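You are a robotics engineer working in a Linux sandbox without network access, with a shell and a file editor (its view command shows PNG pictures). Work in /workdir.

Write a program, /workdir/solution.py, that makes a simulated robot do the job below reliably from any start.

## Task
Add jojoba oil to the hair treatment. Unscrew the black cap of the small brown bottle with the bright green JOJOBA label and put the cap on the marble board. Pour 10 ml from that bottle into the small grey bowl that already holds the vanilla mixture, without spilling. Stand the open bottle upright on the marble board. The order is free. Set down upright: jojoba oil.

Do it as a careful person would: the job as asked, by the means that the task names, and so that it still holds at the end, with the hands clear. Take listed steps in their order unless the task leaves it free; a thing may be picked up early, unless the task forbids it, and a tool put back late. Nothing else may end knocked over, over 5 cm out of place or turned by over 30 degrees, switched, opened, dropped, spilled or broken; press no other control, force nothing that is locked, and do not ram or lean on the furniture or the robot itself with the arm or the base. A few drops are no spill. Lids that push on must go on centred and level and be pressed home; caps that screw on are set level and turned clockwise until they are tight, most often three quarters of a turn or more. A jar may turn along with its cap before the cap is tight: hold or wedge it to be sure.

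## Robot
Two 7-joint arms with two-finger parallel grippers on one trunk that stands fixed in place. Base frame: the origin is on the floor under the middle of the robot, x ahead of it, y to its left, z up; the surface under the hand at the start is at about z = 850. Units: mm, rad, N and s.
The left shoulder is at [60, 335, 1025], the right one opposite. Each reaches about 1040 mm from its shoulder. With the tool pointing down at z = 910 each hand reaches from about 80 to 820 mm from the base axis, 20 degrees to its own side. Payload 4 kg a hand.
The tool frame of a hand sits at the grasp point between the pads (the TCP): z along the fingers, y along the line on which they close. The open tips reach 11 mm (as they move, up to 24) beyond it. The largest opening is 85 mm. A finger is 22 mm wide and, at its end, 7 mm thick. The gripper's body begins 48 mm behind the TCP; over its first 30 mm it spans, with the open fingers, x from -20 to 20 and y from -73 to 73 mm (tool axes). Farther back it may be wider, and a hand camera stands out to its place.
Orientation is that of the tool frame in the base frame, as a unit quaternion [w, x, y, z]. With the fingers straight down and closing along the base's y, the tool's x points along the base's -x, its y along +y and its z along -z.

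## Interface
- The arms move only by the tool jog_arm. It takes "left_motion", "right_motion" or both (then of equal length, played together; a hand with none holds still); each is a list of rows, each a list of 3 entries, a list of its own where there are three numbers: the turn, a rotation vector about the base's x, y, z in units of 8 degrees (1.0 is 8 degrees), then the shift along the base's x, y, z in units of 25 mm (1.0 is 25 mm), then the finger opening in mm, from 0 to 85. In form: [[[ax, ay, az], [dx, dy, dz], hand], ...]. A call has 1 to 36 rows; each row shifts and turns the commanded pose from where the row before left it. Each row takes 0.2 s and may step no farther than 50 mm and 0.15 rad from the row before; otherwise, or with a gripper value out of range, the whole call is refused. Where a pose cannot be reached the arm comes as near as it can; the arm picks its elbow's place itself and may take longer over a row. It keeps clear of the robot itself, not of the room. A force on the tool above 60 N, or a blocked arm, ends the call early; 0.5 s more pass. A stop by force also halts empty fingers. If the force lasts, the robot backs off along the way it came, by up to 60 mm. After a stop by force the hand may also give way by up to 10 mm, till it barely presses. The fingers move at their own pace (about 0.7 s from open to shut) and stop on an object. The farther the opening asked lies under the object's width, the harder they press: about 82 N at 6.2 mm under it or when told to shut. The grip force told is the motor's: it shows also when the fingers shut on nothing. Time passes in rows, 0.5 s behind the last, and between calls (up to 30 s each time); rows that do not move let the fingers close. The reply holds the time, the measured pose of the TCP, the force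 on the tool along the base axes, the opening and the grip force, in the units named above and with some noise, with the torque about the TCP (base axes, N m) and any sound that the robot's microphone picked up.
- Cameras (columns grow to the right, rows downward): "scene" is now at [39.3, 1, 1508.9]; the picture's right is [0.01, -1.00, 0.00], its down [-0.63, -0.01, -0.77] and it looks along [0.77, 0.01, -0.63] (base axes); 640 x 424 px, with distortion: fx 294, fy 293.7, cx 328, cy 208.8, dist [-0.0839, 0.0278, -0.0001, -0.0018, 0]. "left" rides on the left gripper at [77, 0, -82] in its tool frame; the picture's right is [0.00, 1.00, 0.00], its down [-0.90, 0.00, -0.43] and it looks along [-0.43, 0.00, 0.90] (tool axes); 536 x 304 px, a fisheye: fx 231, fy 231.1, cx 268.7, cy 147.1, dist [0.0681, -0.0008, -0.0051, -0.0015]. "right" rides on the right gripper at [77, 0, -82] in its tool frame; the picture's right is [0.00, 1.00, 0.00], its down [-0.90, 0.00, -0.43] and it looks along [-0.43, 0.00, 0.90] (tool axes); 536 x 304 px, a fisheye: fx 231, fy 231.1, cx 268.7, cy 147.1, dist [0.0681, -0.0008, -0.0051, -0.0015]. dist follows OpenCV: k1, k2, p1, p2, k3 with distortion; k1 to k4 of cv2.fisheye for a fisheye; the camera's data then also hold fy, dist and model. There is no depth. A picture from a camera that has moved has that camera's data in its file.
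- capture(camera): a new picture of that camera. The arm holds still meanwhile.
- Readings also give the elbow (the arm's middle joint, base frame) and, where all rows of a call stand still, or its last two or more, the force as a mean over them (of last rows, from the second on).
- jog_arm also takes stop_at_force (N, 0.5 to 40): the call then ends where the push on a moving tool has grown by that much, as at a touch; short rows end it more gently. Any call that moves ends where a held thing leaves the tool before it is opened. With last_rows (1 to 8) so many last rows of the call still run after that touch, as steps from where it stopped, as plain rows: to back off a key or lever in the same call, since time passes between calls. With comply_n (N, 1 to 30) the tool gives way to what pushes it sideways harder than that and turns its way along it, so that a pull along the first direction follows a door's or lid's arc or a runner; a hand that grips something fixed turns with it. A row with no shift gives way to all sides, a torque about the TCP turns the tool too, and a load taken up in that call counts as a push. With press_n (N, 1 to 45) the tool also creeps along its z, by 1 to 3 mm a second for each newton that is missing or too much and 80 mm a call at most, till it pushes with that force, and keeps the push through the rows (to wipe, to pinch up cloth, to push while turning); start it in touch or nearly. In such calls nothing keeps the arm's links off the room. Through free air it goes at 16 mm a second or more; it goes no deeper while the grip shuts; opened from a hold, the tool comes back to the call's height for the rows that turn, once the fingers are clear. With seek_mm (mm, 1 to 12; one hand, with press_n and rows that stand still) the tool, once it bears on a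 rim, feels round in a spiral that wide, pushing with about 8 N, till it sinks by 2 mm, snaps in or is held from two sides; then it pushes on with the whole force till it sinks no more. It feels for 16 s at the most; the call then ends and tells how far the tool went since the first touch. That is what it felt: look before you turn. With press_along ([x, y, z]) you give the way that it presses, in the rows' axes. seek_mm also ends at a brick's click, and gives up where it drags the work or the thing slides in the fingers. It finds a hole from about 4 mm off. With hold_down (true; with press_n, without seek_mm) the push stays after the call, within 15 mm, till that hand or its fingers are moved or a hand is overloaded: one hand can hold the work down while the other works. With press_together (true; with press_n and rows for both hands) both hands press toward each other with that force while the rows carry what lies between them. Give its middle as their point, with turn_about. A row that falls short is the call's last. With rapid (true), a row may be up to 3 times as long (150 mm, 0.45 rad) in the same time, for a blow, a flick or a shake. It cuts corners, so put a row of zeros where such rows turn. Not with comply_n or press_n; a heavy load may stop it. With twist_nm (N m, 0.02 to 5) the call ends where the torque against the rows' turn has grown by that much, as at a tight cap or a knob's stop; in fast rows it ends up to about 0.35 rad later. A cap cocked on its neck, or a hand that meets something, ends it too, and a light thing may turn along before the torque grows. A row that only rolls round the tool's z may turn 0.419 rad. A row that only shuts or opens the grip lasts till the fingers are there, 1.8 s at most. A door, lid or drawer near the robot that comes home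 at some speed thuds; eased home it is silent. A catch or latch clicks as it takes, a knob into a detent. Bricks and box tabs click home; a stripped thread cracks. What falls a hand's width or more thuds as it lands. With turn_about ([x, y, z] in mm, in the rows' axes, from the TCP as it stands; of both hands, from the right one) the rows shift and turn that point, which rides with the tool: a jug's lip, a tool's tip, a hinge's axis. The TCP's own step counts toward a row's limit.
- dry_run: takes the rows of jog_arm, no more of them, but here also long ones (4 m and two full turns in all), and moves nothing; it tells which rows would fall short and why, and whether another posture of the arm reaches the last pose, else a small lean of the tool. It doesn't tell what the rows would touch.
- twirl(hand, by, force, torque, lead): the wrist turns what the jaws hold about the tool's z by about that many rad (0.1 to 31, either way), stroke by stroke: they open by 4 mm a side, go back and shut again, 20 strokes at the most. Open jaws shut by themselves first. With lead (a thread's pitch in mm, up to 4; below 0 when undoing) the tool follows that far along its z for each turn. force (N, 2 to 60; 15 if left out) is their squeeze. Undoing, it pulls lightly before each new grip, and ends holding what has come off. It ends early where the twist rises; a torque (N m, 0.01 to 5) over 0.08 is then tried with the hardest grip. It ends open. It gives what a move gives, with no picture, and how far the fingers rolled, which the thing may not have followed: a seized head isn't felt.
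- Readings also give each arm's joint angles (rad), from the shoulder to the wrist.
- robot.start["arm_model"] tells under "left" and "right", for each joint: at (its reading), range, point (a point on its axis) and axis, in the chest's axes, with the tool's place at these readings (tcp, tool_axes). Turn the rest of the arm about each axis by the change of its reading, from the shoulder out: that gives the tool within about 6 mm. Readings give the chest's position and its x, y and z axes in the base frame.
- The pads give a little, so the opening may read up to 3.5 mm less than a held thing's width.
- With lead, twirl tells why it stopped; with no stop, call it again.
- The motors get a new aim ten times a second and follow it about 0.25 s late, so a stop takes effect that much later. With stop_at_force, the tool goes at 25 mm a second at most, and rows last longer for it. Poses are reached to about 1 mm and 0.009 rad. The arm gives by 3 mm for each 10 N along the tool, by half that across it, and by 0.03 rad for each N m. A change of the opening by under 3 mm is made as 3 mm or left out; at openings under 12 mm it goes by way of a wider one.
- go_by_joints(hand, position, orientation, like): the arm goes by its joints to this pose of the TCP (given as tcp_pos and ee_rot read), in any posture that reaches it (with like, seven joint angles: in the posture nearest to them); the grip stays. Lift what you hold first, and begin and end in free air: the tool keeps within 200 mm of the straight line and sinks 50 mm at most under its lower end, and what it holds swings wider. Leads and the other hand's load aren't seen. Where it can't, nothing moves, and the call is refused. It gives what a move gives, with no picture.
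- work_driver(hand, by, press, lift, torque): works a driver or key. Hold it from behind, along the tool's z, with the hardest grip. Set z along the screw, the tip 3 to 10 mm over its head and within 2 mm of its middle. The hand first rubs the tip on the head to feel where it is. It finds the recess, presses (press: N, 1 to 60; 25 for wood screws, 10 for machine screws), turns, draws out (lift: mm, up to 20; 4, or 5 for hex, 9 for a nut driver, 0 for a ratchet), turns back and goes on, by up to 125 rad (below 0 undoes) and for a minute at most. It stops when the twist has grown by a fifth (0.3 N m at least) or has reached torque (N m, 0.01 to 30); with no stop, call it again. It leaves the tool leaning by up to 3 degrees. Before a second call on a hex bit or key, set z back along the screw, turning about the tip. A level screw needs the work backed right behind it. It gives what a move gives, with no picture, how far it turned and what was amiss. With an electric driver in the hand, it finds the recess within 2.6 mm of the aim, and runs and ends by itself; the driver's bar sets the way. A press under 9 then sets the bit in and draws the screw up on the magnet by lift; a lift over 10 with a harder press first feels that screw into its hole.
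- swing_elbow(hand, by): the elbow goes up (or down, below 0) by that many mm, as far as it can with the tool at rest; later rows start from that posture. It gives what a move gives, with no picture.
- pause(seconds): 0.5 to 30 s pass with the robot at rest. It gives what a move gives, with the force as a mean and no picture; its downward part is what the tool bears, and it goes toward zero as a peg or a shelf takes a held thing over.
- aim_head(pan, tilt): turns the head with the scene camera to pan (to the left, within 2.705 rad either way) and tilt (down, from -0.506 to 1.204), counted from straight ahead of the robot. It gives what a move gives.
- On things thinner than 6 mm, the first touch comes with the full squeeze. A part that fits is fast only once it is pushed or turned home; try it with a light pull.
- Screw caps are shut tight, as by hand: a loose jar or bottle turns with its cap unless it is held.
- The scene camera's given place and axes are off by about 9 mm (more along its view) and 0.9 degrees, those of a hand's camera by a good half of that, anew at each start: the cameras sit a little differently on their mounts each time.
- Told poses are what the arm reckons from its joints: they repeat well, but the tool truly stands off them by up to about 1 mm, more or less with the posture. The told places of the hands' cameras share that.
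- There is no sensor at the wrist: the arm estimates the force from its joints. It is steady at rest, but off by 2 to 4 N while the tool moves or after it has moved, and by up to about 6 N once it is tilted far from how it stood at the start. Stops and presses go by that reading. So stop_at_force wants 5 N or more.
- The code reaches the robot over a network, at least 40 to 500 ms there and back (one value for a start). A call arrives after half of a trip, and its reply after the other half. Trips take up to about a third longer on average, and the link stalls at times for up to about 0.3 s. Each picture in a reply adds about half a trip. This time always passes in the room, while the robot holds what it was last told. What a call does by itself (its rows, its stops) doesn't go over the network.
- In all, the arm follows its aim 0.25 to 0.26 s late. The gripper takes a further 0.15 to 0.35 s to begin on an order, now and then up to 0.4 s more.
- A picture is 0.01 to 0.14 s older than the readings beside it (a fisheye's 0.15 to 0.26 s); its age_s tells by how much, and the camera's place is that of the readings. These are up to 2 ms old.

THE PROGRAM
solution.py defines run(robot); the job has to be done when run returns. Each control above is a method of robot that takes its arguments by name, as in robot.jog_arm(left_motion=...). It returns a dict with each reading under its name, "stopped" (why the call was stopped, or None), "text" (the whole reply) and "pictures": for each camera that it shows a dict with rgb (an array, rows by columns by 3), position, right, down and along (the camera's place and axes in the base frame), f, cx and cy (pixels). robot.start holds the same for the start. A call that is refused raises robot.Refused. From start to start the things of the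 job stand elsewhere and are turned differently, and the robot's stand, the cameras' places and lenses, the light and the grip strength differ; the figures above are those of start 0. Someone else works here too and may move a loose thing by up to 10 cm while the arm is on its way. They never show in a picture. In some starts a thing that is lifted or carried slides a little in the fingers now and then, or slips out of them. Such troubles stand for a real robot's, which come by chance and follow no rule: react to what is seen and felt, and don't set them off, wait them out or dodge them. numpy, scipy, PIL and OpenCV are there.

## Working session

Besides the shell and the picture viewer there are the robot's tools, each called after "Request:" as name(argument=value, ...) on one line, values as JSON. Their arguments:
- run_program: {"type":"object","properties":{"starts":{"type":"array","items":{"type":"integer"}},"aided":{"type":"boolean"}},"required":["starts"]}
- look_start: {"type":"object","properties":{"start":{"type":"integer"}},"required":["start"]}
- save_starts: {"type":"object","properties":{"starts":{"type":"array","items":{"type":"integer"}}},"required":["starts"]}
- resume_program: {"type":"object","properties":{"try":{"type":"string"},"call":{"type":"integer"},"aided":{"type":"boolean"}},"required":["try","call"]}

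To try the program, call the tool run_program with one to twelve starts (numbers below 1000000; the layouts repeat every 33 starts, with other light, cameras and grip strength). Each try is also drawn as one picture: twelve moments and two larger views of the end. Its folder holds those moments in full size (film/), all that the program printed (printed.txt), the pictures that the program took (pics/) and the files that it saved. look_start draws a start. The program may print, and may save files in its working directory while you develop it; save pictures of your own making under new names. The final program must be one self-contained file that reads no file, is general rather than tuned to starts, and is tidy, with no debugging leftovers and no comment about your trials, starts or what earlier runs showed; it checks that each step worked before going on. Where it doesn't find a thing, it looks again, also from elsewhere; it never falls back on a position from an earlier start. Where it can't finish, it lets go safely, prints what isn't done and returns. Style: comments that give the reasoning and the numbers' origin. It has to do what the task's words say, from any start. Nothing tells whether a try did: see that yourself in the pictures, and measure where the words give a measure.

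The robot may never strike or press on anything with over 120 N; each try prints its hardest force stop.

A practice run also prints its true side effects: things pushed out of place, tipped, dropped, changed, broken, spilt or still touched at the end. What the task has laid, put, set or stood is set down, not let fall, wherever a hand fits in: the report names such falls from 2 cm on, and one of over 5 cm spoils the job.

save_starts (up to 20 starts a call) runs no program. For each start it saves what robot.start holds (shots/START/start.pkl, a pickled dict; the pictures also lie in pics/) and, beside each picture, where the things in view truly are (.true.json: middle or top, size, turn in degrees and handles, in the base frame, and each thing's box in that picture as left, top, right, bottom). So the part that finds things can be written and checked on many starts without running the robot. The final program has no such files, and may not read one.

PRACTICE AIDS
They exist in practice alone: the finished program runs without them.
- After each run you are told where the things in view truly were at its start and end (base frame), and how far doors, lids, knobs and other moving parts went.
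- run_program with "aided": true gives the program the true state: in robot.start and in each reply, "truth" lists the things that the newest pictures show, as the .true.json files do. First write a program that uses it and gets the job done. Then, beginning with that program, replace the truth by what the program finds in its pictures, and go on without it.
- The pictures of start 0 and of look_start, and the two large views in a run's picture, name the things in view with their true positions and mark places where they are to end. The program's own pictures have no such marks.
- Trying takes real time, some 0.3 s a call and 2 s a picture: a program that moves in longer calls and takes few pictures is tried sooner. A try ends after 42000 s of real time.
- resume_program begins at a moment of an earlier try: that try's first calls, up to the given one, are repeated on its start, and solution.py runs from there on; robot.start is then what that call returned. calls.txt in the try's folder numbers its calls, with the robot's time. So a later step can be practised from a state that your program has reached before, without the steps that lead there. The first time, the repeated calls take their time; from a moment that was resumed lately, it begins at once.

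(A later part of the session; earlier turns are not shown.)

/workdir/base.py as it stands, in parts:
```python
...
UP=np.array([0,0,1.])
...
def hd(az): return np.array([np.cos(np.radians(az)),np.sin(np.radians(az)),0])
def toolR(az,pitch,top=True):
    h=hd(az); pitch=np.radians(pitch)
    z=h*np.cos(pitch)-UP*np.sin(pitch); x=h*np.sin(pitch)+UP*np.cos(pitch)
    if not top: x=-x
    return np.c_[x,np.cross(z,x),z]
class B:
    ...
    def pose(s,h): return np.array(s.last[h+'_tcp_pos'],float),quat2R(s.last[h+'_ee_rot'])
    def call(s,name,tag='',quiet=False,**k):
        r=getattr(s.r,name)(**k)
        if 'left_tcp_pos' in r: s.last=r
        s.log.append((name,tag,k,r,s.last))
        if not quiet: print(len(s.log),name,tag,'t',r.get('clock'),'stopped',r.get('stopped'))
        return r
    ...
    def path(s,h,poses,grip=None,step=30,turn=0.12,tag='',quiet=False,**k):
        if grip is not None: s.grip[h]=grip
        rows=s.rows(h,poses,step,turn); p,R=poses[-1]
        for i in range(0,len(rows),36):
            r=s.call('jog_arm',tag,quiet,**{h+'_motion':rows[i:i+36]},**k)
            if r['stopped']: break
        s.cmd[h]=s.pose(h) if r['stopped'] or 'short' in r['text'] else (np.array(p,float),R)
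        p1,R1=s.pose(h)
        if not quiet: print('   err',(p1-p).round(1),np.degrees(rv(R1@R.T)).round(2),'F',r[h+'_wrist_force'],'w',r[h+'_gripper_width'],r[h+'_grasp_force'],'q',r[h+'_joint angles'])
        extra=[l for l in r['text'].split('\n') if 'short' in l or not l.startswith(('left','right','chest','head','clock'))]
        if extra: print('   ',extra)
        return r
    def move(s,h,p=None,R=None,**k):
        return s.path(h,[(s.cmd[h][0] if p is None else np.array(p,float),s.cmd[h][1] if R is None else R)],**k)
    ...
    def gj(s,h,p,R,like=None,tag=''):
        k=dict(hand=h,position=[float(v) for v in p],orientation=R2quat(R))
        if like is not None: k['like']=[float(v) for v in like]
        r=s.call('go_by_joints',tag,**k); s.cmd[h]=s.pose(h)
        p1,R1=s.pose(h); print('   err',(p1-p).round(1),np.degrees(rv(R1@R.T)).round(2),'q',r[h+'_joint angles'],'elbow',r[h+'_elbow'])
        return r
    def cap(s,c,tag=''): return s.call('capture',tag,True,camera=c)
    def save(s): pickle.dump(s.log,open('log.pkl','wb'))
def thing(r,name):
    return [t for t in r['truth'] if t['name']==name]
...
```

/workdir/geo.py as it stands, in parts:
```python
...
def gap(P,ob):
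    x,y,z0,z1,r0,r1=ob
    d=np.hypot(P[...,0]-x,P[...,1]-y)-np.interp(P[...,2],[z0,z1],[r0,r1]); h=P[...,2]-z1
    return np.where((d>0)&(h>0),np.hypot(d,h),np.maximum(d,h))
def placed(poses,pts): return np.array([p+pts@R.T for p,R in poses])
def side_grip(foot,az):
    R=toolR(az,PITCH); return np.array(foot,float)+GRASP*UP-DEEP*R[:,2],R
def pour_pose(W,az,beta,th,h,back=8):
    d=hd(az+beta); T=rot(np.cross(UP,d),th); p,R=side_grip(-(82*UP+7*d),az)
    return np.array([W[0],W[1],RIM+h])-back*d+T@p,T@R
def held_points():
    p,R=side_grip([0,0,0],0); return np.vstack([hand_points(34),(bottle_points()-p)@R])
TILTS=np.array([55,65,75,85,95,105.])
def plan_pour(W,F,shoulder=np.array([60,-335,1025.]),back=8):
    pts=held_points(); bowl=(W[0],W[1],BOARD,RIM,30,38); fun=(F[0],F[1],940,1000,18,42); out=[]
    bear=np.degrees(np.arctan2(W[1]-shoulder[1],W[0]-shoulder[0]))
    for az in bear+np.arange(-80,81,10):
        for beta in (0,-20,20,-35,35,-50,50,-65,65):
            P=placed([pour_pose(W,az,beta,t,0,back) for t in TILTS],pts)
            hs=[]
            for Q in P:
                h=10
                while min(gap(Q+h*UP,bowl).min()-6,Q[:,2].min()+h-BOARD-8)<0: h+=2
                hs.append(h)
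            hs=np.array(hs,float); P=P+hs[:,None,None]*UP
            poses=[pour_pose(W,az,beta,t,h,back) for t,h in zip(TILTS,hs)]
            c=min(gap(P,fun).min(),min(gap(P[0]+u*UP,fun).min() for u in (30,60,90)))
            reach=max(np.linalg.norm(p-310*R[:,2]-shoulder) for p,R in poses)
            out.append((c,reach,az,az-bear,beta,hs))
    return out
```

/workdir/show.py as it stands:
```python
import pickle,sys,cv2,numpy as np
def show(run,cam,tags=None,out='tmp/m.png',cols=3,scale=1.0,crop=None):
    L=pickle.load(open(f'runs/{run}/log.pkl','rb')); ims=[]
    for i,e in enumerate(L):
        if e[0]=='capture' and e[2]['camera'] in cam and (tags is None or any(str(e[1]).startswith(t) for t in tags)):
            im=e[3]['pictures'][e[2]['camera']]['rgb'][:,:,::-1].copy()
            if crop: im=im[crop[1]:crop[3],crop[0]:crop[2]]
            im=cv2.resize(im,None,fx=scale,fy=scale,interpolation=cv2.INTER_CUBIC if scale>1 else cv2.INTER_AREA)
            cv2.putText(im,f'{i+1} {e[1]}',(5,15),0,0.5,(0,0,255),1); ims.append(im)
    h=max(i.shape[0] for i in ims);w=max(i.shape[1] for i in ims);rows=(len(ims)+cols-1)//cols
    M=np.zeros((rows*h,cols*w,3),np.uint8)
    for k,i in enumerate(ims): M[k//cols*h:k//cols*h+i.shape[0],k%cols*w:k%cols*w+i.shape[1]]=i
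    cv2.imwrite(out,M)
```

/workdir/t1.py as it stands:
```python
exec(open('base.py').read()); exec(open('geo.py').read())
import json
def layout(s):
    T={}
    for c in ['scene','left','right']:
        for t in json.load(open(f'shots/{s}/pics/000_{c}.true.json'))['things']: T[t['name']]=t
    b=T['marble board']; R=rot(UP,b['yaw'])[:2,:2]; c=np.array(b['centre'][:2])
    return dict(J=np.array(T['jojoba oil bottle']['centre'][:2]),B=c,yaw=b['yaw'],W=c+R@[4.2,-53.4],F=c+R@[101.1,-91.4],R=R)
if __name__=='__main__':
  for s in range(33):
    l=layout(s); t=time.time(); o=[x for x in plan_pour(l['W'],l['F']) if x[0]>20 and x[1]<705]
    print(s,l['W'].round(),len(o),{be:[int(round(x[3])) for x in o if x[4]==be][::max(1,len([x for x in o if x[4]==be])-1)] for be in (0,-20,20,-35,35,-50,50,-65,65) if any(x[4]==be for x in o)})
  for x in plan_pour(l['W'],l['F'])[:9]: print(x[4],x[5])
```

```bash
cd /workdir; python3 - <<'E'
s=open('geo.py').read()
i=s.index('def plan_pour')
s=s[:i]+'''def lip_heights(beta,back=8):
    pts=held_points(); hs=[]
    for Q in placed([pour_pose((0,0),0,beta,t,0,back) for t in TILTS],pts):
        h=10
        while min(gap(Q+h*UP,(0,0,BOARD,RIM,30,38)).min()-6,Q[:,2].min()+h-BOARD-8)<0: h+=2
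        hs.append(h)
    return np.array(hs,float)
BETAS=(0,-20,20,-35,35,-50,50,-65,65)
HS={be:lip_heights(be) for be in BETAS}
def plan_pour(W,F,shoulder=np.array([60,-335,1025.]),back=8):
    pts=held_points(); fun=(F[0],F[1],940,1000,18,42); out=[]
    bear=np.degrees(np.arctan2(W[1]-shoulder[1],W[0]-shoulder[0]))
    for beta in BETAS:
        z=pour_pose(W,0,beta,88,0)[1][:,2]; swing=np.degrees(np.arctan2(z[1],z[0])); hs=HS[beta]
        for rel in np.arange(-90,91,10):
            az=bear+rel-swing
            poses=[pour_pose(W,az,beta,t,h,back) for t,h in zip(TILTS,hs)]
            P=placed(poses,pts)
            c=min(gap(P,fun).min(),min(gap(P[0]+u*UP,fun).min() for u in (30,60,90)))
            reach=max(np.linalg.norm(p-310*R[:,2]-shoulder) for p,R in poses)
            out.append((c,reach,az,rel,beta,hs))
    return out
'''
open('geo.py','w').write(s)
s=open('t1.py').read()
s=s[:s.index("if __name__")]+'''if __name__=='__main__':
  for s in (0,6,8,12,13,14,16,17,23,27,32,22,26,7):
   l=layout(s)
   for sh in (-335,335):
    o=[x for x in plan_pour(l['W'],l['F'],np.array([60,sh,1025.])) if x[0]>20 and x[1]<715]
    print(s,'RL'[sh>0],l['W'].round(),len(o),{be:[int(round(x[3])) for x in o if x[4]==be] for be in BETAS if any(x[4]==be for x in o)} if len(o)<25 else '')
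'''
open('t1.py','w').write(s)
E
time python3 t1.py
```

```text
0 R [ 728. -178.] 6 {-50: [-40, -30], -65: [-50, -40, -30, -20]}
0 L [ 728. -178.] 9 {-50: [0, 10, 20], -65: [-20, -10, 0, 10, 20, 30]}
6 R [ 764. -138.] 5 {-50: [-30, -20], -65: [-40, -30, -20]}
6 L [ 764. -138.] 10 {-50: [0, 10, 20, 30], -65: [-20, -10, 0, 10, 20, 30]}
8 R [758. -70.] 3 {-65: [-40, -30, -20]}
8 L [758. -70.] 13 {-35: [20], -50: [-10, 0, 10, 20, 30], -65: [-30, -20, -10, 0, 10, 20, 30]}
12 R [656. -82.] 9 {35: [30], 50: [30, 40, 50], 65: [20, 30, 40, 50, 60]}
12 L [656. -82.] 0 {}
13 R [615. -32.] 7 {50: [30, 40, 50], 65: [30, 40, 50, 60]}
13 L [615. -32.] 1 {-65: [-50]}
14 R [ 904. -111.] 2 {-65: [-10, 0]}
14 L [ 904. -111.] 3 {-65: [10, 20, 30]}
16 R [ 754. -118.] 6 {-50: [-30, -20], -65: [-40, -30, -20, -10]}
16 L [ 754. -118.] 14 {-35: [20, 30], -50: [0, 10, 20, 30], -65: [-20, -10, 0, 10, 20, 30, 40], 65: [-60]}
17 R [824. -14.] 1 {-65: [-20]}
17 L [824. -14.] 9 {-50: [0, 10, 20], -65: [-20, -10, 0, 10, 20, 30]}
23 R [693. -89.] 6 {-50: [-40, -30], -65: [-50, -40, -30, -20]}
23 L [693. -89.] 18 {-35: [0, 10, 20], -50: [-20, -10, 0, 10, 20, 30], -65: [-40, -30, -20, -10, 0, 10, 20, 30], 65: [-70]}
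27 R [774.  54.] 0 {}
27 L [774.  54.] 10 {-35: [0], -50: [-20, -10, 0, 10], -65: [-30, -20, -10, 0, 10]}
32 R [ 604. -162.] 16 {-20: [-30], -35: [-50, -40, -30], -50: [-70, -60, -50, -40, -30], -65: [-80, -70, -60, -50, -40, -30, -20]}
32 L [ 604. -162.] 24 {-20: [30], -35: [0, 10, 20, 30], -50: [-30, -20, -10, 0, 10, 20, 30], 50: [-70], -65: [-40, -30, -20, -10, 0, 10, 20, 30, 40], 65: [-70, -60]}
22 R [783.  27.] 29 
22 L [783.  27.] 14 {35: [-20, -10], 50: [-30, -20, -10, 0, 10], 65: [-30, -20, -10, 0, 10, 20, 30]}
26 R [820.  90.] 15 {-50: [40], 50: [-40, -30, -20, -10], -65: [30, 40, 50], 65: [-50, -40, -30, -20, -10, 0, 10]}
26 L [820.  90.] 13 {35: [-20, -10], 50: [-20, -10, 0, 10], 65: [-30, -20, -10, 0, 10, 20, 30]}
7 R [ 746. -212.] 17 {-35: [-10, 0, 10], -50: [-30, -20, -10, 0, 10], -65: [-50, -40, -30, -20, -10, 0, 10, 20], 65: [-80]}
7 L [ 746. -212.] 15 {-50: [10, 20, 30, 40], 50: [-40], -65: [-10, 0, 10, 20, 30, 40, 50], 65: [-50, -40, -30]}
real	0m3.474s
user	0m3.631s
sys	0m0.031s
```

```bash
cd /workdir; sed -i 's/940,1000,18,42/950,1000,14,36/; s/BETAS=(0,-20,20,-35,35,-50,50,-65,65)/BETAS=(0,-20,20,-35,35,-50,50,-65,65,-80,80)/' geo.py; python3 - <<'E'
exec(open('t1.py').read().split("if __name__")[0])
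print(HS[80])
for s in range(33):
   l=layout(s); txt=''
   for sh in (-335,335):
    o=[x for x in plan_pour(l['W'],l['F'],np.array([60,sh,1025.])) if x[1]<715]
    txt+=' '+'RL'[sh>0]
    for m in (35,50,65,80):
        q=[x for x in o if abs(x[4])==m]
        if q: x=max(q,key=lambda x:min(x[0],45)-abs(x[3])*.1); txt+=' [%3d c%3d r%3d]'%(x[4],x[0],x[3])
        else: txt+=' '*16
   print('%2d'%s,l['W'].round(),txt)
E
```

```text
[58. 48. 48. 42. 18. 16.]
 0 [ 728. -178.]  R [-35 c 13 r-20] [-50 c 45 r-40] [-65 c 48 r-40] [-80 c 52 r-40] L [-35 c 14 r 30] [-50 c 56 r  0] [-65 c 61 r  0] [-80 c 65 r  0]
 1 [ 660. -296.]  R [-35 c 44 r 20] [-50 c 53 r 20] [-65 c 52 r 10] [-80 c 47 r  0] L                 [ 50 c 69 r-10] [ 65 c 67 r  0] [ 80 c 66 r  0]
 2 [ 696. -256.]  R [ 35 c 51 r  0] [ 50 c 69 r  0] [ 65 c 71 r  0] [ 80 c 70 r  0] L                 [ 50 c  9 r-10] [ 65 c 42 r 10] [ 80 c 44 r 10]
 3 [ 761. -322.]  R [-35 c 50 r  0] [-50 c 63 r  0] [-65 c 64 r  0] [-80 c 64 r  0] L                                 [ 65 c 55 r-10] [ 80 c 51 r  0]
 4 [ 698. -364.]  R [ 35 c 45 r-20] [ 50 c 44 r-10] [-65 c 45 r 10] [ 80 c 48 r  0] L                                 [ 65 c 71 r-10] [ 80 c 67 r  0]
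 5 [ 673. -203.]  R [ 35 c 51 r  0] [ 50 c 68 r  0] [ 65 c 72 r  0] [ 80 c 72 r  0] L [-35 c -7 r 40] [ 50 c 28 r 10] [ 65 c 44 r 20] [ 80 c 46 r 20]
 6 [ 764. -138.]  R [-35 c  6 r-10] [-50 c 39 r-30] [-65 c 55 r-40] [-80 c 46 r-30] L [-35 c 18 r 30] [-50 c 61 r  0] [-65 c 66 r  0] [-80 c 71 r  0]
 7 [ 746. -212.]  R [-35 c 52 r-10] [-50 c 49 r  0] [-65 c 53 r  0] [-80 c 57 r  0] L                 [-50 c 68 r 10] [-65 c 66 r  0] [-80 c 66 r  0]
 8 [758. -70.]  R [-35 c-10 r  0] [-50 c 25 r-20] [-65 c 52 r-40] [-80 c 56 r-40] L [-35 c 29 r 20] [-50 c 60 r  0] [-65 c 65 r  0] [-80 c 70 r  0]
 9 [ 720. -317.]  R [-35 c 50 r 30] [-50 c 49 r 20] [-65 c 48 r 10] [ 80 c 46 r  0] L                                 [ 65 c 67 r  0] [ 80 c 67 r  0]
10 [ 781. -233.]  R [ 35 c 51 r  0] [ 50 c 68 r  0] [ 65 c 72 r  0] [ 80 c 71 r  0] L                 [ 50 c  1 r-20] [ 65 c 32 r  0] [ 80 c 46 r 10]
11 [ 556. -182.]  R [-35 c 50 r  0] [-50 c 65 r  0] [-65 c 66 r  0] [-80 c 65 r  0] L [ 35 c 50 r-10] [ 50 c 52 r  0] [ 65 c 57 r  0] [ 80 c 58 r  0]
12 [656. -82.]  R [ 35 c 26 r 30] [ 50 c 47 r 40] [ 65 c 51 r 40] [ 80 c 54 r 40] L [ 35 c-10 r  0] [-50 c -9 r-30] [-65 c 14 r-40] [-80 c 24 r-50]
13 [615. -32.]  R [ 35 c 21 r 30] [ 50 c 53 r 50] [ 65 c 46 r 40] [ 80 c 49 r 40] L [ 35 c-10 r  0] [-50 c 15 r-40] [-65 c 34 r-50] [-80 c 49 r-60]
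14 [ 904. -111.]  R                 [-50 c  6 r 10] [-65 c 38 r-10] [-80 c 53 r-20] L                                 [-65 c 65 r 10] [-80 c 73 r  0]
15 [ 635. -225.]  R [-35 c 50 r  0] [-50 c 65 r  0] [-65 c 65 r  0] [-80 c 65 r  0] L [ 35 c 50 r-20] [ 50 c 46 r  0] [ 65 c 54 r  0] [ 80 c 55 r  0]
16 [ 754. -118.]  R [-35 c 14 r-10] [-50 c 46 r-30] [-65 c 49 r-30] [-80 c 53 r-30] L [-35 c 39 r 20] [-50 c 67 r  0] [-65 c 73 r  0] [-80 c 74 r  0]
17 [824. -14.]  R [-35 c-13 r 40] [-50 c -1 r  0] [-65 c 31 r-20] [-80 c 44 r-30] L [-35 c 16 r 30] [-50 c 58 r  0] [-65 c 62 r  0] [-80 c 66 r  0]
18 [ 698. -286.]  R [-35 c 50 r 10] [-50 c 49 r  0] [-65 c 55 r  0] [-80 c 56 r  0] L                 [ 50 c 65 r-10] [ 65 c 61 r  0] [ 80 c 62 r  0]
19 [ 729. -267.]  R [-35 c 49 r 10] [-50 c 48 r  0] [-65 c 55 r  0] [-80 c 56 r  0] L                 [ 50 c 67 r-20] [ 65 c 61 r  0] [ 80 c 62 r  0]
20 [826. -92.]  R [ 35 c 51 r-20] [ 50 c 68 r  0] [ 65 c 69 r  0] [ 80 c 68 r  0] L                 [ 50 c 28 r-10] [ 65 c 44 r  0] [ 80 c 46 r  0]
21 [ 762. -219.]  R [ 35 c 51 r  0] [ 50 c 69 r  0] [ 65 c 70 r  0] [ 80 c 69 r  0] L                 [ 50 c 20 r-10] [ 65 c 49 r 10] [ 80 c 53 r 10]
22 [783.  27.]  R [ 35 c 51 r-20] [ 50 c 60 r  0] [ 65 c 62 r  0] [ 80 c 62 r  0] L [ 35 c 44 r-10] [ 50 c 62 r  0] [ 65 c 67 r  0] [ 80 c 72 r  0]
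23 [693. -89.]  R [-35 c 18 r-20] [-50 c 49 r-40] [-65 c 53 r-40] [-80 c 44 r-30] L [-35 c 51 r  0] [-50 c 65 r  0] [-65 c 70 r  0] [-80 c 74 r  0]
24 [ 739. -298.]  R [-35 c 50 r 10] [-50 c 49 r  0] [-65 c 55 r  0] [-80 c 56 r  0] L                                 [ 65 c 60 r  0] [ 80 c 61 r  0]
25 [ 727. -196.]  R [-35 c 51 r  0] [-50 c 68 r  0] [-65 c 68 r  0] [-80 c 68 r  0] L [-35 c 50 r 30] [-50 c 51 r 20] [-65 c 50 r 10] [-80 c 46 r  0]
26 [820.  90.]  R                 [ 50 c 67 r-10] [ 65 c 65 r  0] [ 80 c 64 r  0] L [ 35 c 39 r-10] [ 50 c 57 r  0] [ 65 c 61 r  0] [ 80 c 66 r  0]
27 [774.  54.]  R [-35 c -9 r 30] [-50 c-10 r-10] [-65 c 24 r-30] [-80 c 37 r-40] L [-35 c 36 r  0] [-50 c 54 r-10] [-65 c 47 r  0] [-80 c 50 r  0]
28 [ 709. -188.]  R [ 35 c 51 r  0] [ 50 c 69 r  0] [ 65 c 71 r  0] [ 80 c 70 r  0] L [-35 c -9 r 30] [ 50 c 26 r  0] [ 65 c 53 r 20] [ 80 c 44 r 10]
29 [ 805. -309.]  R [-35 c 50 r  0] [-50 c 66 r  0] [-65 c 66 r  0] [-80 c 65 r  0] L                                                 [-80 c 45 r  0]
30 [ 522. -239.]  R [-35 c 47 r 10] [-50 c 46 r  0] [-65 c 54 r  0] [-80 c 55 r  0] L [ 35 c 51 r  0] [ 50 c 67 r  0] [ 65 c 67 r  0] [ 80 c 66 r  0]
31 [824. -45.]  R [-35 c 51 r 20] [-50 c 67 r  0] [-65 c 67 r  0] [-80 c 66 r  0] L [-35 c 50 r 30] [-50 c 49 r 20] [-65 c 48 r 10] [ 80 c 46 r  0]
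32 [ 604. -162.]  R [-35 c 50 r-50] [-50 c 46 r-40] [-65 c 50 r-40] [-80 c 54 r-40] L [-35 c 51 r  0] [-50 c 67 r  0] [-65 c 73 r  0] [-80 c 74 r  0]
```

```bash
cd /workdir; cat > exp5.py <<'E'
def jq(b,h): return np.array(b.last[h+'_joint angles'])
def open_bottle(b,J,az=0):
    p,R=side_grip(J,az)
    b.gj('right',p+[-100,0,220],R,like=[1.3,0.6,-0.3,1.77,-1.6,-1.5,0.74])
    b.move('right',p-70*hd(az)+20*UP,grip=85)
    b.cap('right','pre')
    b.move('right',p,step=12)
    b.move('right',grip=0)
    b.cap('right','held')
    b.move('left',J+[0,0,230],toolR(az+100,90,False))
    b.move('left',J+[0,0,200],toolR(az+130,90,False),grip=40)
    b.move('left',J+[0,0,95],step=15)
    for k in range(10):
        r=b.call('twirl',hand='left',by=-1.75,lead=-3,force=30,torque=1.5); b.cmd['left']=b.pose('left'); p,R=b.cmd['left']
        print('   ',p,np.degrees(np.arctan2(-R[1,0],-R[0,0])).round(),jq(b,'left'),r['left_gripper_width'],r['text'].split('\n')[-3:],b.pose('right')[0])
        if r['stopped'] and 'come off' in r['stopped']: break
        b.move('left',grip=34,quiet=True)
        b.move('left',R=toolR(az+130,90,False),turn=0.4,quiet=True)
    b.grip['left']=0
    b.cap('right','off')
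    b.move('left',b.cmd['left'][0]+70*UP,step=10)
    b.cap('right','open')
def run(robot):
    b=B(robot)
    try:
        J=np.array(thing(robot.start,'jojoba oil bottle')[0]['centre'][:2]+[850.])
        W=np.array(thing(robot.start,'small mixing bowl')[0]['centre'][:2]+[868.])
        S=J+[225,-830,18]
        b.move('left',[450,300,1150],toolR(30,90,False))
        R=toolR(-5,90,False)
        b.move('right',W+200*UP,R); b.cap('right','bowl')
        W=np.array(thing(b.log[-1][3],'small mixing bowl')[0]['centre'][:2]+[868.])
        b.move('right',W+200*UP,R)
        b.move('right',W+36*UP,step=15); b.move('right',grip=70)
        b.move('right',W+210*UP,step=8)
        S=np.array([J[0]+190,J[1]-825,868]); 
        b.move('right',S+210*UP,toolR(-25,90,False),step=12)
        b.move('right',S+45*UP,step=10); b.move('right',S+36*UP,step=2); b.move('right',grip=85)
        b.move('right',S+150*UP); b.cap('right','scale')
        b.move('right',[400,-200,1150],toolR(0,90,False))
        b.cap('scene')
        J=np.array(thing(b.log[-1][3],'jojoba oil bottle')[0]['centre'][:2]+[850.])
        open_bottle(b,J)
        b.move('left',J+[100,100,150],toolR(180,90,False)); b.move('left',J+[100,100,26],step=15); b.move('left',grip=50); b.move('left',J+[100,100,300])
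    finally: b.save()
E
cat base.py geo.py exp5.py > solution.py
```

```text
(no output)
```

Request:
run_program(starts=[11], aided=true)

```text
start 11: the program ran to its end; ended at 143 s after 46 calls; force stops 0; side effects: mixing bowl was pushed out of place; jojoba oil is still touched; picture: runs/009_start11/film.png
truly, at the start (base frame, mm): jojoba oil bottle middle [500.0, 130.0, 891.0], turned -90.0 degrees; marble board middle [555.0, -128.0, 859.0], turned -3.0 degrees; small mixing bowl middle [556.0, -182.0, 886.0], turned -3.0 degrees; bottle cap middle [500.0, 130.0, 928.0], turned -90.0 degrees; bottle cap middle [675.0, 390.0, 940.0], turned -72.0 degrees; left table drawer middle [509.0, 300.0, 751.0], slid to 0.0 (shut 0.0, open 320.0); funnel middle [656.0, -226.0, 963.0], turned -13.0 degrees; vanilla extract bottle middle [675.0, 390.0, 897.0], turned -72.0 degrees; cobalt dropper bottle middle [651.0, -225.0, 907.0], turned -3.0 degrees
truly, at the end (base frame, mm): jojoba oil bottle middle [500.0, 131.0, 894.0], turned -90.0 degrees; marble board middle [555.0, -128.0, 859.0], turned -3.0 degrees; small mixing bowl middle [685.0, -643.0, 886.0], turned -21.0 degrees; bottle cap middle [600.0, 229.0, 857.0], turned -2.0 degrees; left table drawer middle [509.0, 300.0, 751.0], slid to 0.0 (shut 0.0, open 320.0); bottle cap middle [675.0, 390.0, 940.0], turned -72.0 degrees; vanilla extract bottle middle [675.0, 390.0, 897.0], turned -72.0 degrees; tablespoon measure middle [659.0, -132.0, 871.0], turned 114.0 degrees; bottle cap middle [730.0, 480.0, 925.0], turned -78.0 degrees; dropper middle [718.0, -139.0, 876.0], turned 6.0 degrees; cobalt dropper bottle middle [651.0, -225.0, 907.0], turned -3.0 degrees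; rosemary oil bottle middle [730.0, 480.0, 889.0], turned -78.0 degrees; right bulb wall of the blue bottle middle [720.0, -188.0, 884.0], slid to -0.0 (shut 0.0, open 4.0); funnel middle [656.0, -226.0, 963.0], turned -13.0 degrees; bottle cap middle [695.0, 565.0, 925.0], turned -65.0 degrees; bottle cap middle [950.0, 330.0, 928.0], turned -90.0 degrees
truly, parts that move: left table drawer slides from 0 (shut) to 320 (open) mm: 0 at the start, 0 to 0 on the way, 0 at the end; right bulb wall of the blue bottle slides from 0 (shut) to 4 (open) mm: -0 at the start, -0 to -0 on the way, -0 at the end; right table drawer slides from 0 (shut) to 320 (open) mm: 0 at the start, 0 to 0 on the way, 0 at the end; kitchen scale tare button slides from 0 (shut) to 2 (open) mm: -0 at the start, -0 to -0 on the way, -0 at the end
0.1  0.8] [0. 0. 0.] F [-3.0, 0.9, 1.0] w 33.1 78.7 q [1.152, 0.955, -0.183, 1.731, -1.395, -1.255, 0.515]
24 jog_arm  t 61.3 stopped None
   err [-0.8 -0.8 -0.3] [ 0.22  0.26 -0.18] F [0.3, 1.5, 1.0] w 85.3 0.2 q [0.175, 0.454, -0.428, 1.206, 0.183, 1.524, 0.826]
25 jog_arm  t 63.0 stopped None
   err [-0.5 -0.9 -0.9] [0.05 0.1  0.1 ] F [2.3, 0.0, -0.7] w 40.3 0.3 q [0.236, 0.447, -0.309, 1.297, 0.134, 1.421, 0.333]
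26 jog_arm  t 65.1 stopped None
   err [-0.9 -0.6 -0.7] [ 0.2   0.16 -0.05] F [0.9, 0.0, 0.4] w 40.3 0.1 q [0.237, 0.524, -0.295, 1.522, 0.164, 1.122, 0.305]
27 twirl  t 75.9 stopped None
    [499.1 129.  945.7] -130.0 [ 0.51   0.496  0.131  1.536 -0.073  1.114 -1.237] 34.5 ['head pan, tilt: [0.017, 1.03]', 'fingers rolled: -1.745', 'strokes: 2'] [492.3 130.4 887.8]
30 twirl  t 91.0 stopped None
    [499.7 129.2 946.6] -130.0 [ 0.023  0.59  -0.656  1.51   0.377  1.171 -1.623] 34.5 ['head pan, tilt: [0.017, 1.03]', 'fingers rolled: -1.745', 'strokes: 2'] [492.4 130.5 888.6]
33 twirl  t 105.0 stopped None
    [499.7 129.5 947.5] -130.0 [-0.091  0.658 -0.878  1.508  0.522  1.22  -1.742] 34.5 ['head pan, tilt: [0.017, 1.03]', 'fingers rolled: -1.745', 'strokes: 2'] [492.4 130.9 889.7]
36 twirl  t 119.2 stopped None
    [499.7 129.8 948.4] -129.0 [-0.187  0.766 -1.127  1.503  0.702  1.318 -1.892] 33.9 ['head pan, tilt: [0.017, 1.03]', 'fingers rolled: -1.745', 'strokes: 2'] [492.5 131.3 890.8]
39 twirl  t 130.7 stopped it has come off its thread and is still held
    [500.3 130.8 954.4] -130.0 [-0.164  0.728 -1.059  1.487  0.641  1.306 -1.833] 22.3 ['fingers rolled: -1.745', 'strokes: 2', 'stopped: it has come off its thread and is still held'] [492.5 131.3 890.9]
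41 jog_arm  t 133.3 stopped None
   err [-0.5 -0.6  1.4] [0. 0. 0.] F [2.1, -0.3, -1.4] w 22.3 78.3 q [-0.159, 0.661, -1.096, 1.339, 0.574, 1.478, -1.77]
43 jog_arm  t 135.8 stopped None
   err [ 0.  -0.1  0.5] [ 0.   -0.    0.34] F [-1.1, -1.5, 0.2] w 22.3 78.8 q [-0.311, 0.89, -1.23, 1.129, 0.822, 1.604, -0.714]
44 jog_arm  t 138.2 stopped None
   err [ 0.1 -0.8 -0.2] [ 0.23 -0.    0.23] F [1.4, 0.2, 0.4] w 22.3 78.2 q [-0.335, 1.021, -1.154, 1.346, 0.929, 1.353, -0.82]
45 jog_arm  t 139.7 stopped None
   err [ 0.1 -0.6  0. ] [ 0.23 -0.    0.23] F [1.5, 0.3, 0.4] w 49.9 0.1 q [-0.335, 1.021, -1.154, 1.346, 0.929, 1.353, -0.82]
46 jog_arm  t 142.6 stopped None
   err [-0.2 -0.5  0.3] [-0.11 -0.    0.23] F [0.0, -1.1, -1.6] w 49.9 0.1 q [-0.106, 0.798, -1.18, 0.599, 0.819, 2.007, -0.508]
```

```bash
cd /workdir; head -c 2600 runs/009_start11/printed.txt | cut -c1-200; python3 -c "
from show import *
show('009_start11',['right'],None,cols=3,scale=1)"
```

```text
1 jog_arm  t 1.6 stopped None
   err [-0.4  0.2  0.6] [-0.33 -0.09  0.13] F [2.6, -2.5, 0.8] w 85.3 0.0 q [-0.396, 0.234, -0.625, 1.302, 0.133, 1.646, 2.41]
2 jog_arm  t 4.1 stopped None
   err [ 0.2 -0.2 -0.3] [ 0.12  0.11 -0.04] F [-1.1, 0.2, 0.7] w 85.3 0.1 q [0.358, 0.506, 0.133, 1.115, -0.066, 1.525, 2.815]
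4 jog_arm  t 5.2 stopped None
   err [-0.3 -0.1 -0.1] [ 0.11 -0.12 -0.04] F [-0.9, -0.3, -0.3] w 85.3 0.0 q [0.36, 0.503, 0.133, 1.121, -0.065, 1.52, 2.813]
5 jog_arm  t 8.1 stopped None
   err [-0.3 -0.2  0.1] [ 0.11 -0.   -0.04] F [-1.9, 0.4, 0.9] w 85.3 0.1 q [0.353, 0.616, 0.108, 1.471, -0.073, 1.058, 2.827]
6 jog_arm  t 9.4 stopped None
   err [-0.2 -0.2  0.3] [-0.   -0.11 -0.04] F [-2.0, 0.1, 0.8] w 73.1 16.2 q [0.353, 0.616, 0.11, 1.47, -0.073, 1.059, 2.827]
7 jog_arm  t 14.5 stopped None
   err [-0.1  0.5 -0.4] [ 0.11 -0.12 -0.04] F [0.4, 0.0, -2.0] w 73.1 16.3 q [0.347, 0.501, 0.108, 1.091, -0.052, 1.55, 2.805]
8 jog_arm  t 21.8 stopped None
9 jog_arm  t 22.8 stopped None
   err [-35.4 137.1  -0.5] [-0.02 -0.11  5.55] F [-0.6, -0.2, -0.4] w 73.1 16.4 q [-0.431, 1.042, -1.176, 0.168, 1.096, 2.028, 3.061]
    ['right hand out of reach, approached as far as the arm can: row 1 (row 1: joint 6, 7 at its end (1 is at the shoulder); short by 7.0 mm and 0.0 rad)']
10 jog_arm  t 25.7 stopped None
   err [-23.1  82.   95.6] [-0.06 -0.34 -0.58] F [0.2, 0.3, -1.1] w 73.1 16.2 q [-0.524, 1.201, -1.852, 0.243, 1.751, 1.988, 3.06]
    ['right hand out of reach, approached as far as the arm can: row 10 (row 10: joint 7 at its end (1 is at the shoulder); short by 10.0 mm and 0.0 rad)']
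11 jog_arm  t 30.0 stopped None
12 jog_arm  t 33.5 stopped None
   err [-17.9  49.2  57.8] [-0.27 -0.88  0.11] F [0.7, 0.5, 0.7] w 73.1 16.1 q [-0.6, 1.274, -1.827, 0.326, 1.719, 1.908, 3.056]
    ['right hand out of reach, approached as far as the arm can: row 14 (row 14: joint 7 at its end (1 is at the shoulder); short by 3.0 mm and 0.0 rad)']
13 jog_arm  t 34.8 stopped None
   err [ 0.  -0.2  0.4] [-0.13 -0.09 -0.  ] F [0.6, 0.3, 1.5] w 85.3 0.0 q [-0.6, 1.274, -1.827, 0.326, 1.719, 1.908, 3.056]
14 jog_arm  t 35.6 stopped None
   err [-18.   47.5 -53.4] [-0.02 -0.11  0.  ] F [-0.5, -0.8, 0.2] w 85.3 0.1 q [-0.592, 1.269, -1.822, 0.302, 1.721, 1.909, 3.074]
    ['right hand out of reach, approached as far as the arm can: row 1 (row 1: joint 7 at its end (1 is at the shoulder); short by 23.0 mm and 0.0 rad)']
16 jog_arm  t 40.4 stopped None
   err [0.1 0.7 0.8] [-0.34 -0.11 -0.34] F [-0.1, -0.6, -0.5] w 85.3 0.0 q [-0.553, 0.581, -1.71, 1.367, 0.6, 1.824, 2.115]
18 go_by
```

View /workdir/tmp/m.png

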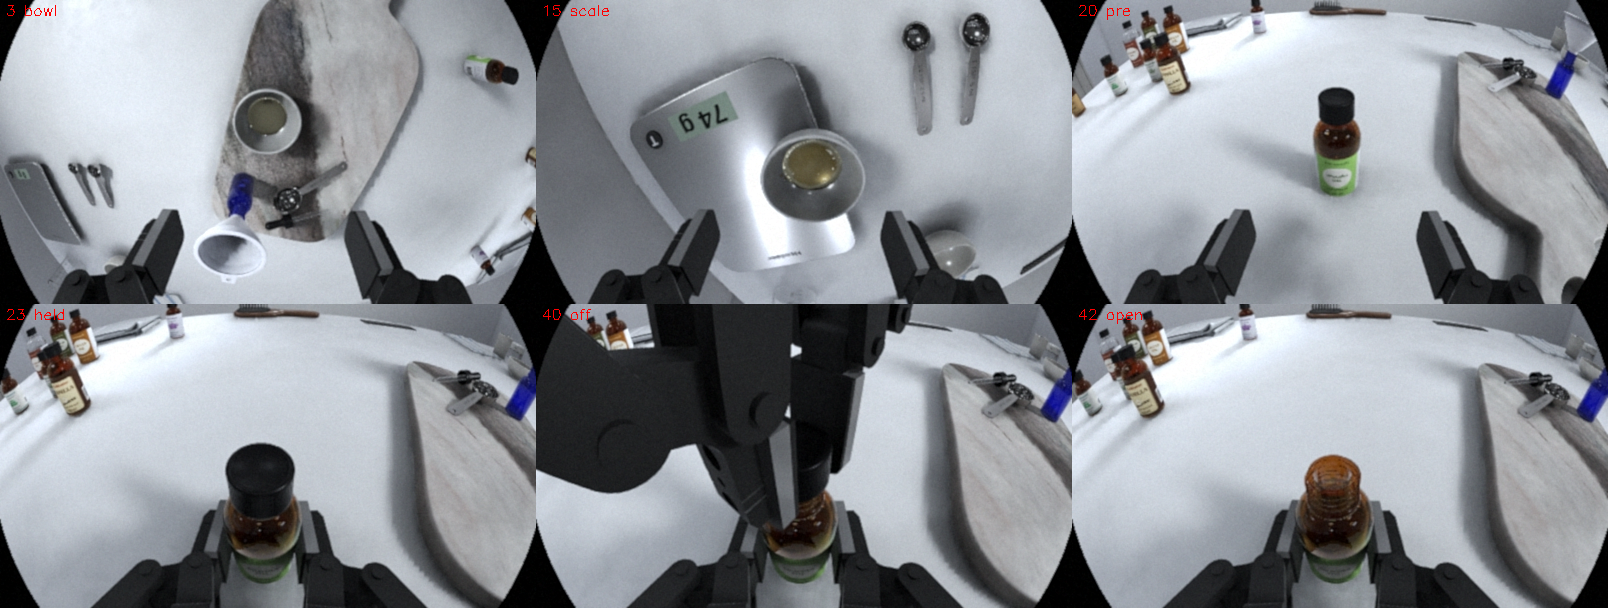

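```bash
cd /workdir; python3 - <<'E'
s=open('base.py').read()
s=s.replace("        if extra: print('   ',extra)\n","        if extra: print('   ',extra)\n        if 'short' in r['text']: raise RuntimeError('short')\n")
open('base.py','w').write(s)
E
cat > exp6.py <<'E'
def swing(beta):
    z=pour_pose((0,0),0,beta,88,0)[1][:,2]; return np.degrees(np.arctan2(z[1],z[0]))
def run(robot):
    b=B(robot)
    try:
        b.grip['right']=0
        b.move('left',[450,300,1150],toolR(150,90,False))
        W=[685,-643]; be=65; az=-60-swing(be); h=lambda t:np.interp(t,TILTS,HS[be])
        p,R=b.cmd['right']
        b.move('right',p+190*UP,step=15)
        b.path('right',[pour_pose(W,az-15,be,0,230)],step=20)
        b.cap('right','upright')
        b.path('right',[pour_pose(W,az-15*(1-t/55),be,t,np.interp(t,[0,55],[230,150])) for t in (15,30,45,55)],step=15,turn=0.06)
        b.cap('right','high')
        b.path('right',[pour_pose(W,az,be,55,h(55))],step=15)
        b.cap('right','t55')
        for t in [60,65,70,73,76,78]+list(range(79,99)):
            P=pour_pose(W,az,be,t,h(t))
            b.path('right',[P]*(3 if t<79 else 10),step=10,turn=0.02,quiet=True)
            r=b.cap('right','t%d'%t); p,R=b.pose('right')
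            print(t,b.last['clock'],np.degrees(np.arccos((R@side_grip([0,0,0],0)[1][2])[2])).round(2),(p-P[0]).round(1),thing(r,'jojoba oil bottle')[0]['tilt'],b.last['right_joint angles'])
        b.path('right',[pour_pose(W,az,be,t,h(t)) for t in (85,75,65,55)],step=15,turn=0.06)
        b.cap('right','back')
        for k in range(3):
            b.call('pause',seconds=4); b.cap('right','wait')
    finally: b.save()
E
cat base.py geo.py exp6.py > solution.py
```

```text
(no output)
```

Request:
resume_program(try="runs/009_start11", call=46, aided=true)

```text
start 11: the program ran to its end; ended at 256 s after 69 calls; force stops 0; side effects: jojoba oil tipped; mixing bowl was pushed out of place; jojoba oil is still touched; picture: runs/010_start11/film.png
truly, at the start (base frame, mm): jojoba oil bottle middle [500.0, 130.0, 891.0], turned -90.0 degrees; marble board middle [555.0, -128.0, 859.0], turned -3.0 degrees; small mixing bowl middle [556.0, -182.0, 886.0], turned -3.0 degrees; bottle cap middle [500.0, 130.0, 928.0], turned -90.0 degrees; bottle cap middle [675.0, 390.0, 940.0], turned -72.0 degrees; left table drawer middle [509.0, 300.0, 751.0], slid to 0.0 (shut 0.0, open 320.0); funnel middle [656.0, -226.0, 963.0], turned -13.0 degrees; vanilla extract bottle middle [675.0, 390.0, 897.0], turned -72.0 degrees; cobalt dropper bottle middle [651.0, -225.0, 907.0], turned -3.0 degrees
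truly, at the end (base frame, mm): jojoba oil bottle middle [653.0, -680.0, 943.0], turned -90.0 degrees; marble board middle [555.0, -128.0, 859.0], turned -3.0 degrees; small mixing bowl middle [685.0, -643.0, 886.0], turned -21.0 degrees; kitchen scale middle [705.0, -715.0, 859.0], turned -90.0 degrees; kitchen scale tare button middle [619.0, -770.0, 869.0], slid to -0.0 (shut 0.0, open 2.0); half-teaspoon measure middle [654.0, -537.0, 852.0], turned -2.0 degrees; teaspoon measure middle [658.0, -485.0, 852.0], turned -8.0 degrees; china bowl middle [875.0, -535.0, 871.0], turned -90.0 degrees; lab beaker middle [920.0, -750.0, 897.0], turned -110.0 degrees; bottle cap middle [675.0, 390.0, 940.0], turned -72.0 degrees; bottle cap middle [600.0, 229.0, 857.0], turned -2.0 degrees; vanilla extract bottle middle [675.0, 390.0, 897.0], turned -72.0 degrees; right table drawer middle [508.0, -400.0, 751.0], slid to 0.0 (shut 0.0, open 320.0); left table drawer middle [509.0, 300.0, 751.0], slid to 0.0 (shut 0.0, open 320.0); stirring rod middle [1050.0, -661.0, 928.0], turned -90.0 degrees; utensil pot middle [1050.0, -640.0, 888.0], turned -90.0 degrees
truly, parts that move: left table drawer slides from 0 (shut) to 320 (open) mm: 0 at the start, 0 to 0 on the way, 0 at the end; right bulb wall of the blue bottle slides from 0 (shut) to 4 (open) mm: -0 at the start, -0 to -0 on the way, -0 at the end; right table drawer slides from 0 (shut) to 320 (open) mm: 0 at the start, 0 to 0 on the way, 0 at the end; kitchen scale tare button slides from 0 (shut) to 2 (open) mm: -0 at the start, -0 to -0 on the way, -0 at the end
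 0.138, -0.368, 0.443]
60 166.9 60.0 [-3.  -0.4  0.3] 60 [0.131, 0.759, 0.785, 1.923, 0.098, -0.337, 0.485]
65 169.3 64.96 [-2.4 -0.9 -0.1] 65 [0.199, 0.805, 0.864, 1.913, 0.07, -0.309, 0.518]
70 171.6 69.94 [-2.4 -0.5  0.2] 70 [0.264, 0.853, 0.939, 1.902, 0.049, -0.279, 0.548]
73 173.6 72.91 [-2.2 -0.4  0.5] 73 [0.295, 0.88, 0.977, 1.895, 0.042, -0.26, 0.564]
76 175.5 75.8 [-2.2 -0.4  0.2] 76 [0.325, 0.915, 1.016, 1.89, 0.033, -0.244, 0.574]
78 177.6 77.85 [-2.  -0.6  0.6] 78 [0.346, 0.944, 1.04, 1.881, 0.026, -0.227, 0.581]
79 180.6 79.02 [-2.5 -0.4  0.7] 79 [0.358, 0.963, 1.056, 1.883, 0.019, -0.229, 0.583]
80 183.5 80.1 [-2.4 -0.7  0.4] 80 [0.367, 0.979, 1.066, 1.88, 0.016, -0.222, 0.586]
81 186.5 80.85 [-2.5 -0.8  0.6] 81 [0.372, 0.99, 1.073, 1.876, 0.014, -0.216, 0.588]
82 189.4 81.99 [-2.4 -0.5  0.4] 82 [0.382, 1.007, 1.087, 1.873, 0.01, -0.209, 0.592]
83 192.4 83.0 [-2.4 -1.   0.8] 83 [0.391, 1.023, 1.098, 1.873, 0.007, -0.208, 0.593]
84 195.4 83.78 [-2.4 -1.   0.3] 84 [0.394, 1.035, 1.105, 1.869, 0.003, -0.204, 0.593]
85 198.3 84.78 [-2.8 -0.4  0.5] 85 [0.405, 1.049, 1.115, 1.868, 0.002, -0.195, 0.597]
86 201.4 85.92 [-2.5 -0.3  0.6] 86 [0.415, 1.066, 1.129, 1.866, -0.002, -0.19, 0.599]
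87 204.4 87.09 [-1.8 -1.1  0.3] 87 [0.422, 1.079, 1.14, 1.857, -0.002, -0.178, 0.602]
88 207.3 87.92 [-2.2 -0.5  0. ] 88 [0.433, 1.094, 1.152, 1.859, -0.009, -0.176, 0.602]
89 210.3 89.14 [-2.2 -0.5  0.5] 89 [0.44, 1.107, 1.164, 1.854, -0.007, -0.164, 0.606]
90 213.2 89.78 [-2.2 -0.6  0.2] 90 [0.445, 1.114, 1.169, 1.85, -0.007, -0.159, 0.609]
91 216.2 90.92 [-2.3 -0.8  0.5] 91 [0.454, 1.131, 1.183, 1.85, -0.01, -0.155, 0.609]
92 219.1 91.87 [-2.8 -0.9  0.9] 92 [0.457, 1.136, 1.189, 1.845, -0.005, -0.141, 0.614]
93 222.1 92.92 [-2.8 -0.9  0.6] 93 [0.466, 1.155, 1.203, 1.843, -0.009, -0.14, 0.614]
94 225.0 94.17 [-2.3 -0.4  0.4] 94 [0.475, 1.169, 1.211, 1.836, -0.009, -0.126, 0.618]
95 228.0 94.91 [-2.3 -0.6  0.8] 95 [0.478, 1.175, 1.218, 1.834, -0.007, -0.119, 0.621]
96 231.0 95.87 [-2.4 -0.7  0.2] 96 [0.487, 1.194, 1.23, 1.833, -0.01, -0.117, 0.62]
97 234.0 97.13 [-1.9 -0.5  0.4] 97 [0.492, 1.206, 1.241, 1.826, -0.009, -0.103, 0.623]
98 236.9 97.69 [-1.9 -0.4  1. ] 98 [0.496, 1.213, 1.246, 1.822, -0.007, -0.096, 0.627]
62 jog_arm  t 240.4 stopped None
   err [-2.7 -0.6  0.8] [0.02 0.17 0.13] F [-1.8, 0.4, 0.4] w 33.1 78.4 q [0.051, 0.717, 0.696, 1.929, 0.133, -0.36, 0.449]
64 pause  t 245.4 stopped None
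66 pause  t 250.4 stopped None
68 pause  t 255.3 stopped None
```

```bash
cd /workdir; python3 -c "
from show import *
show('010_start11',['right'],['t7','t8','t9','back','wait'],cols=6,scale=1,crop=(50,0,370,260))"
```

```text
(no output)
```

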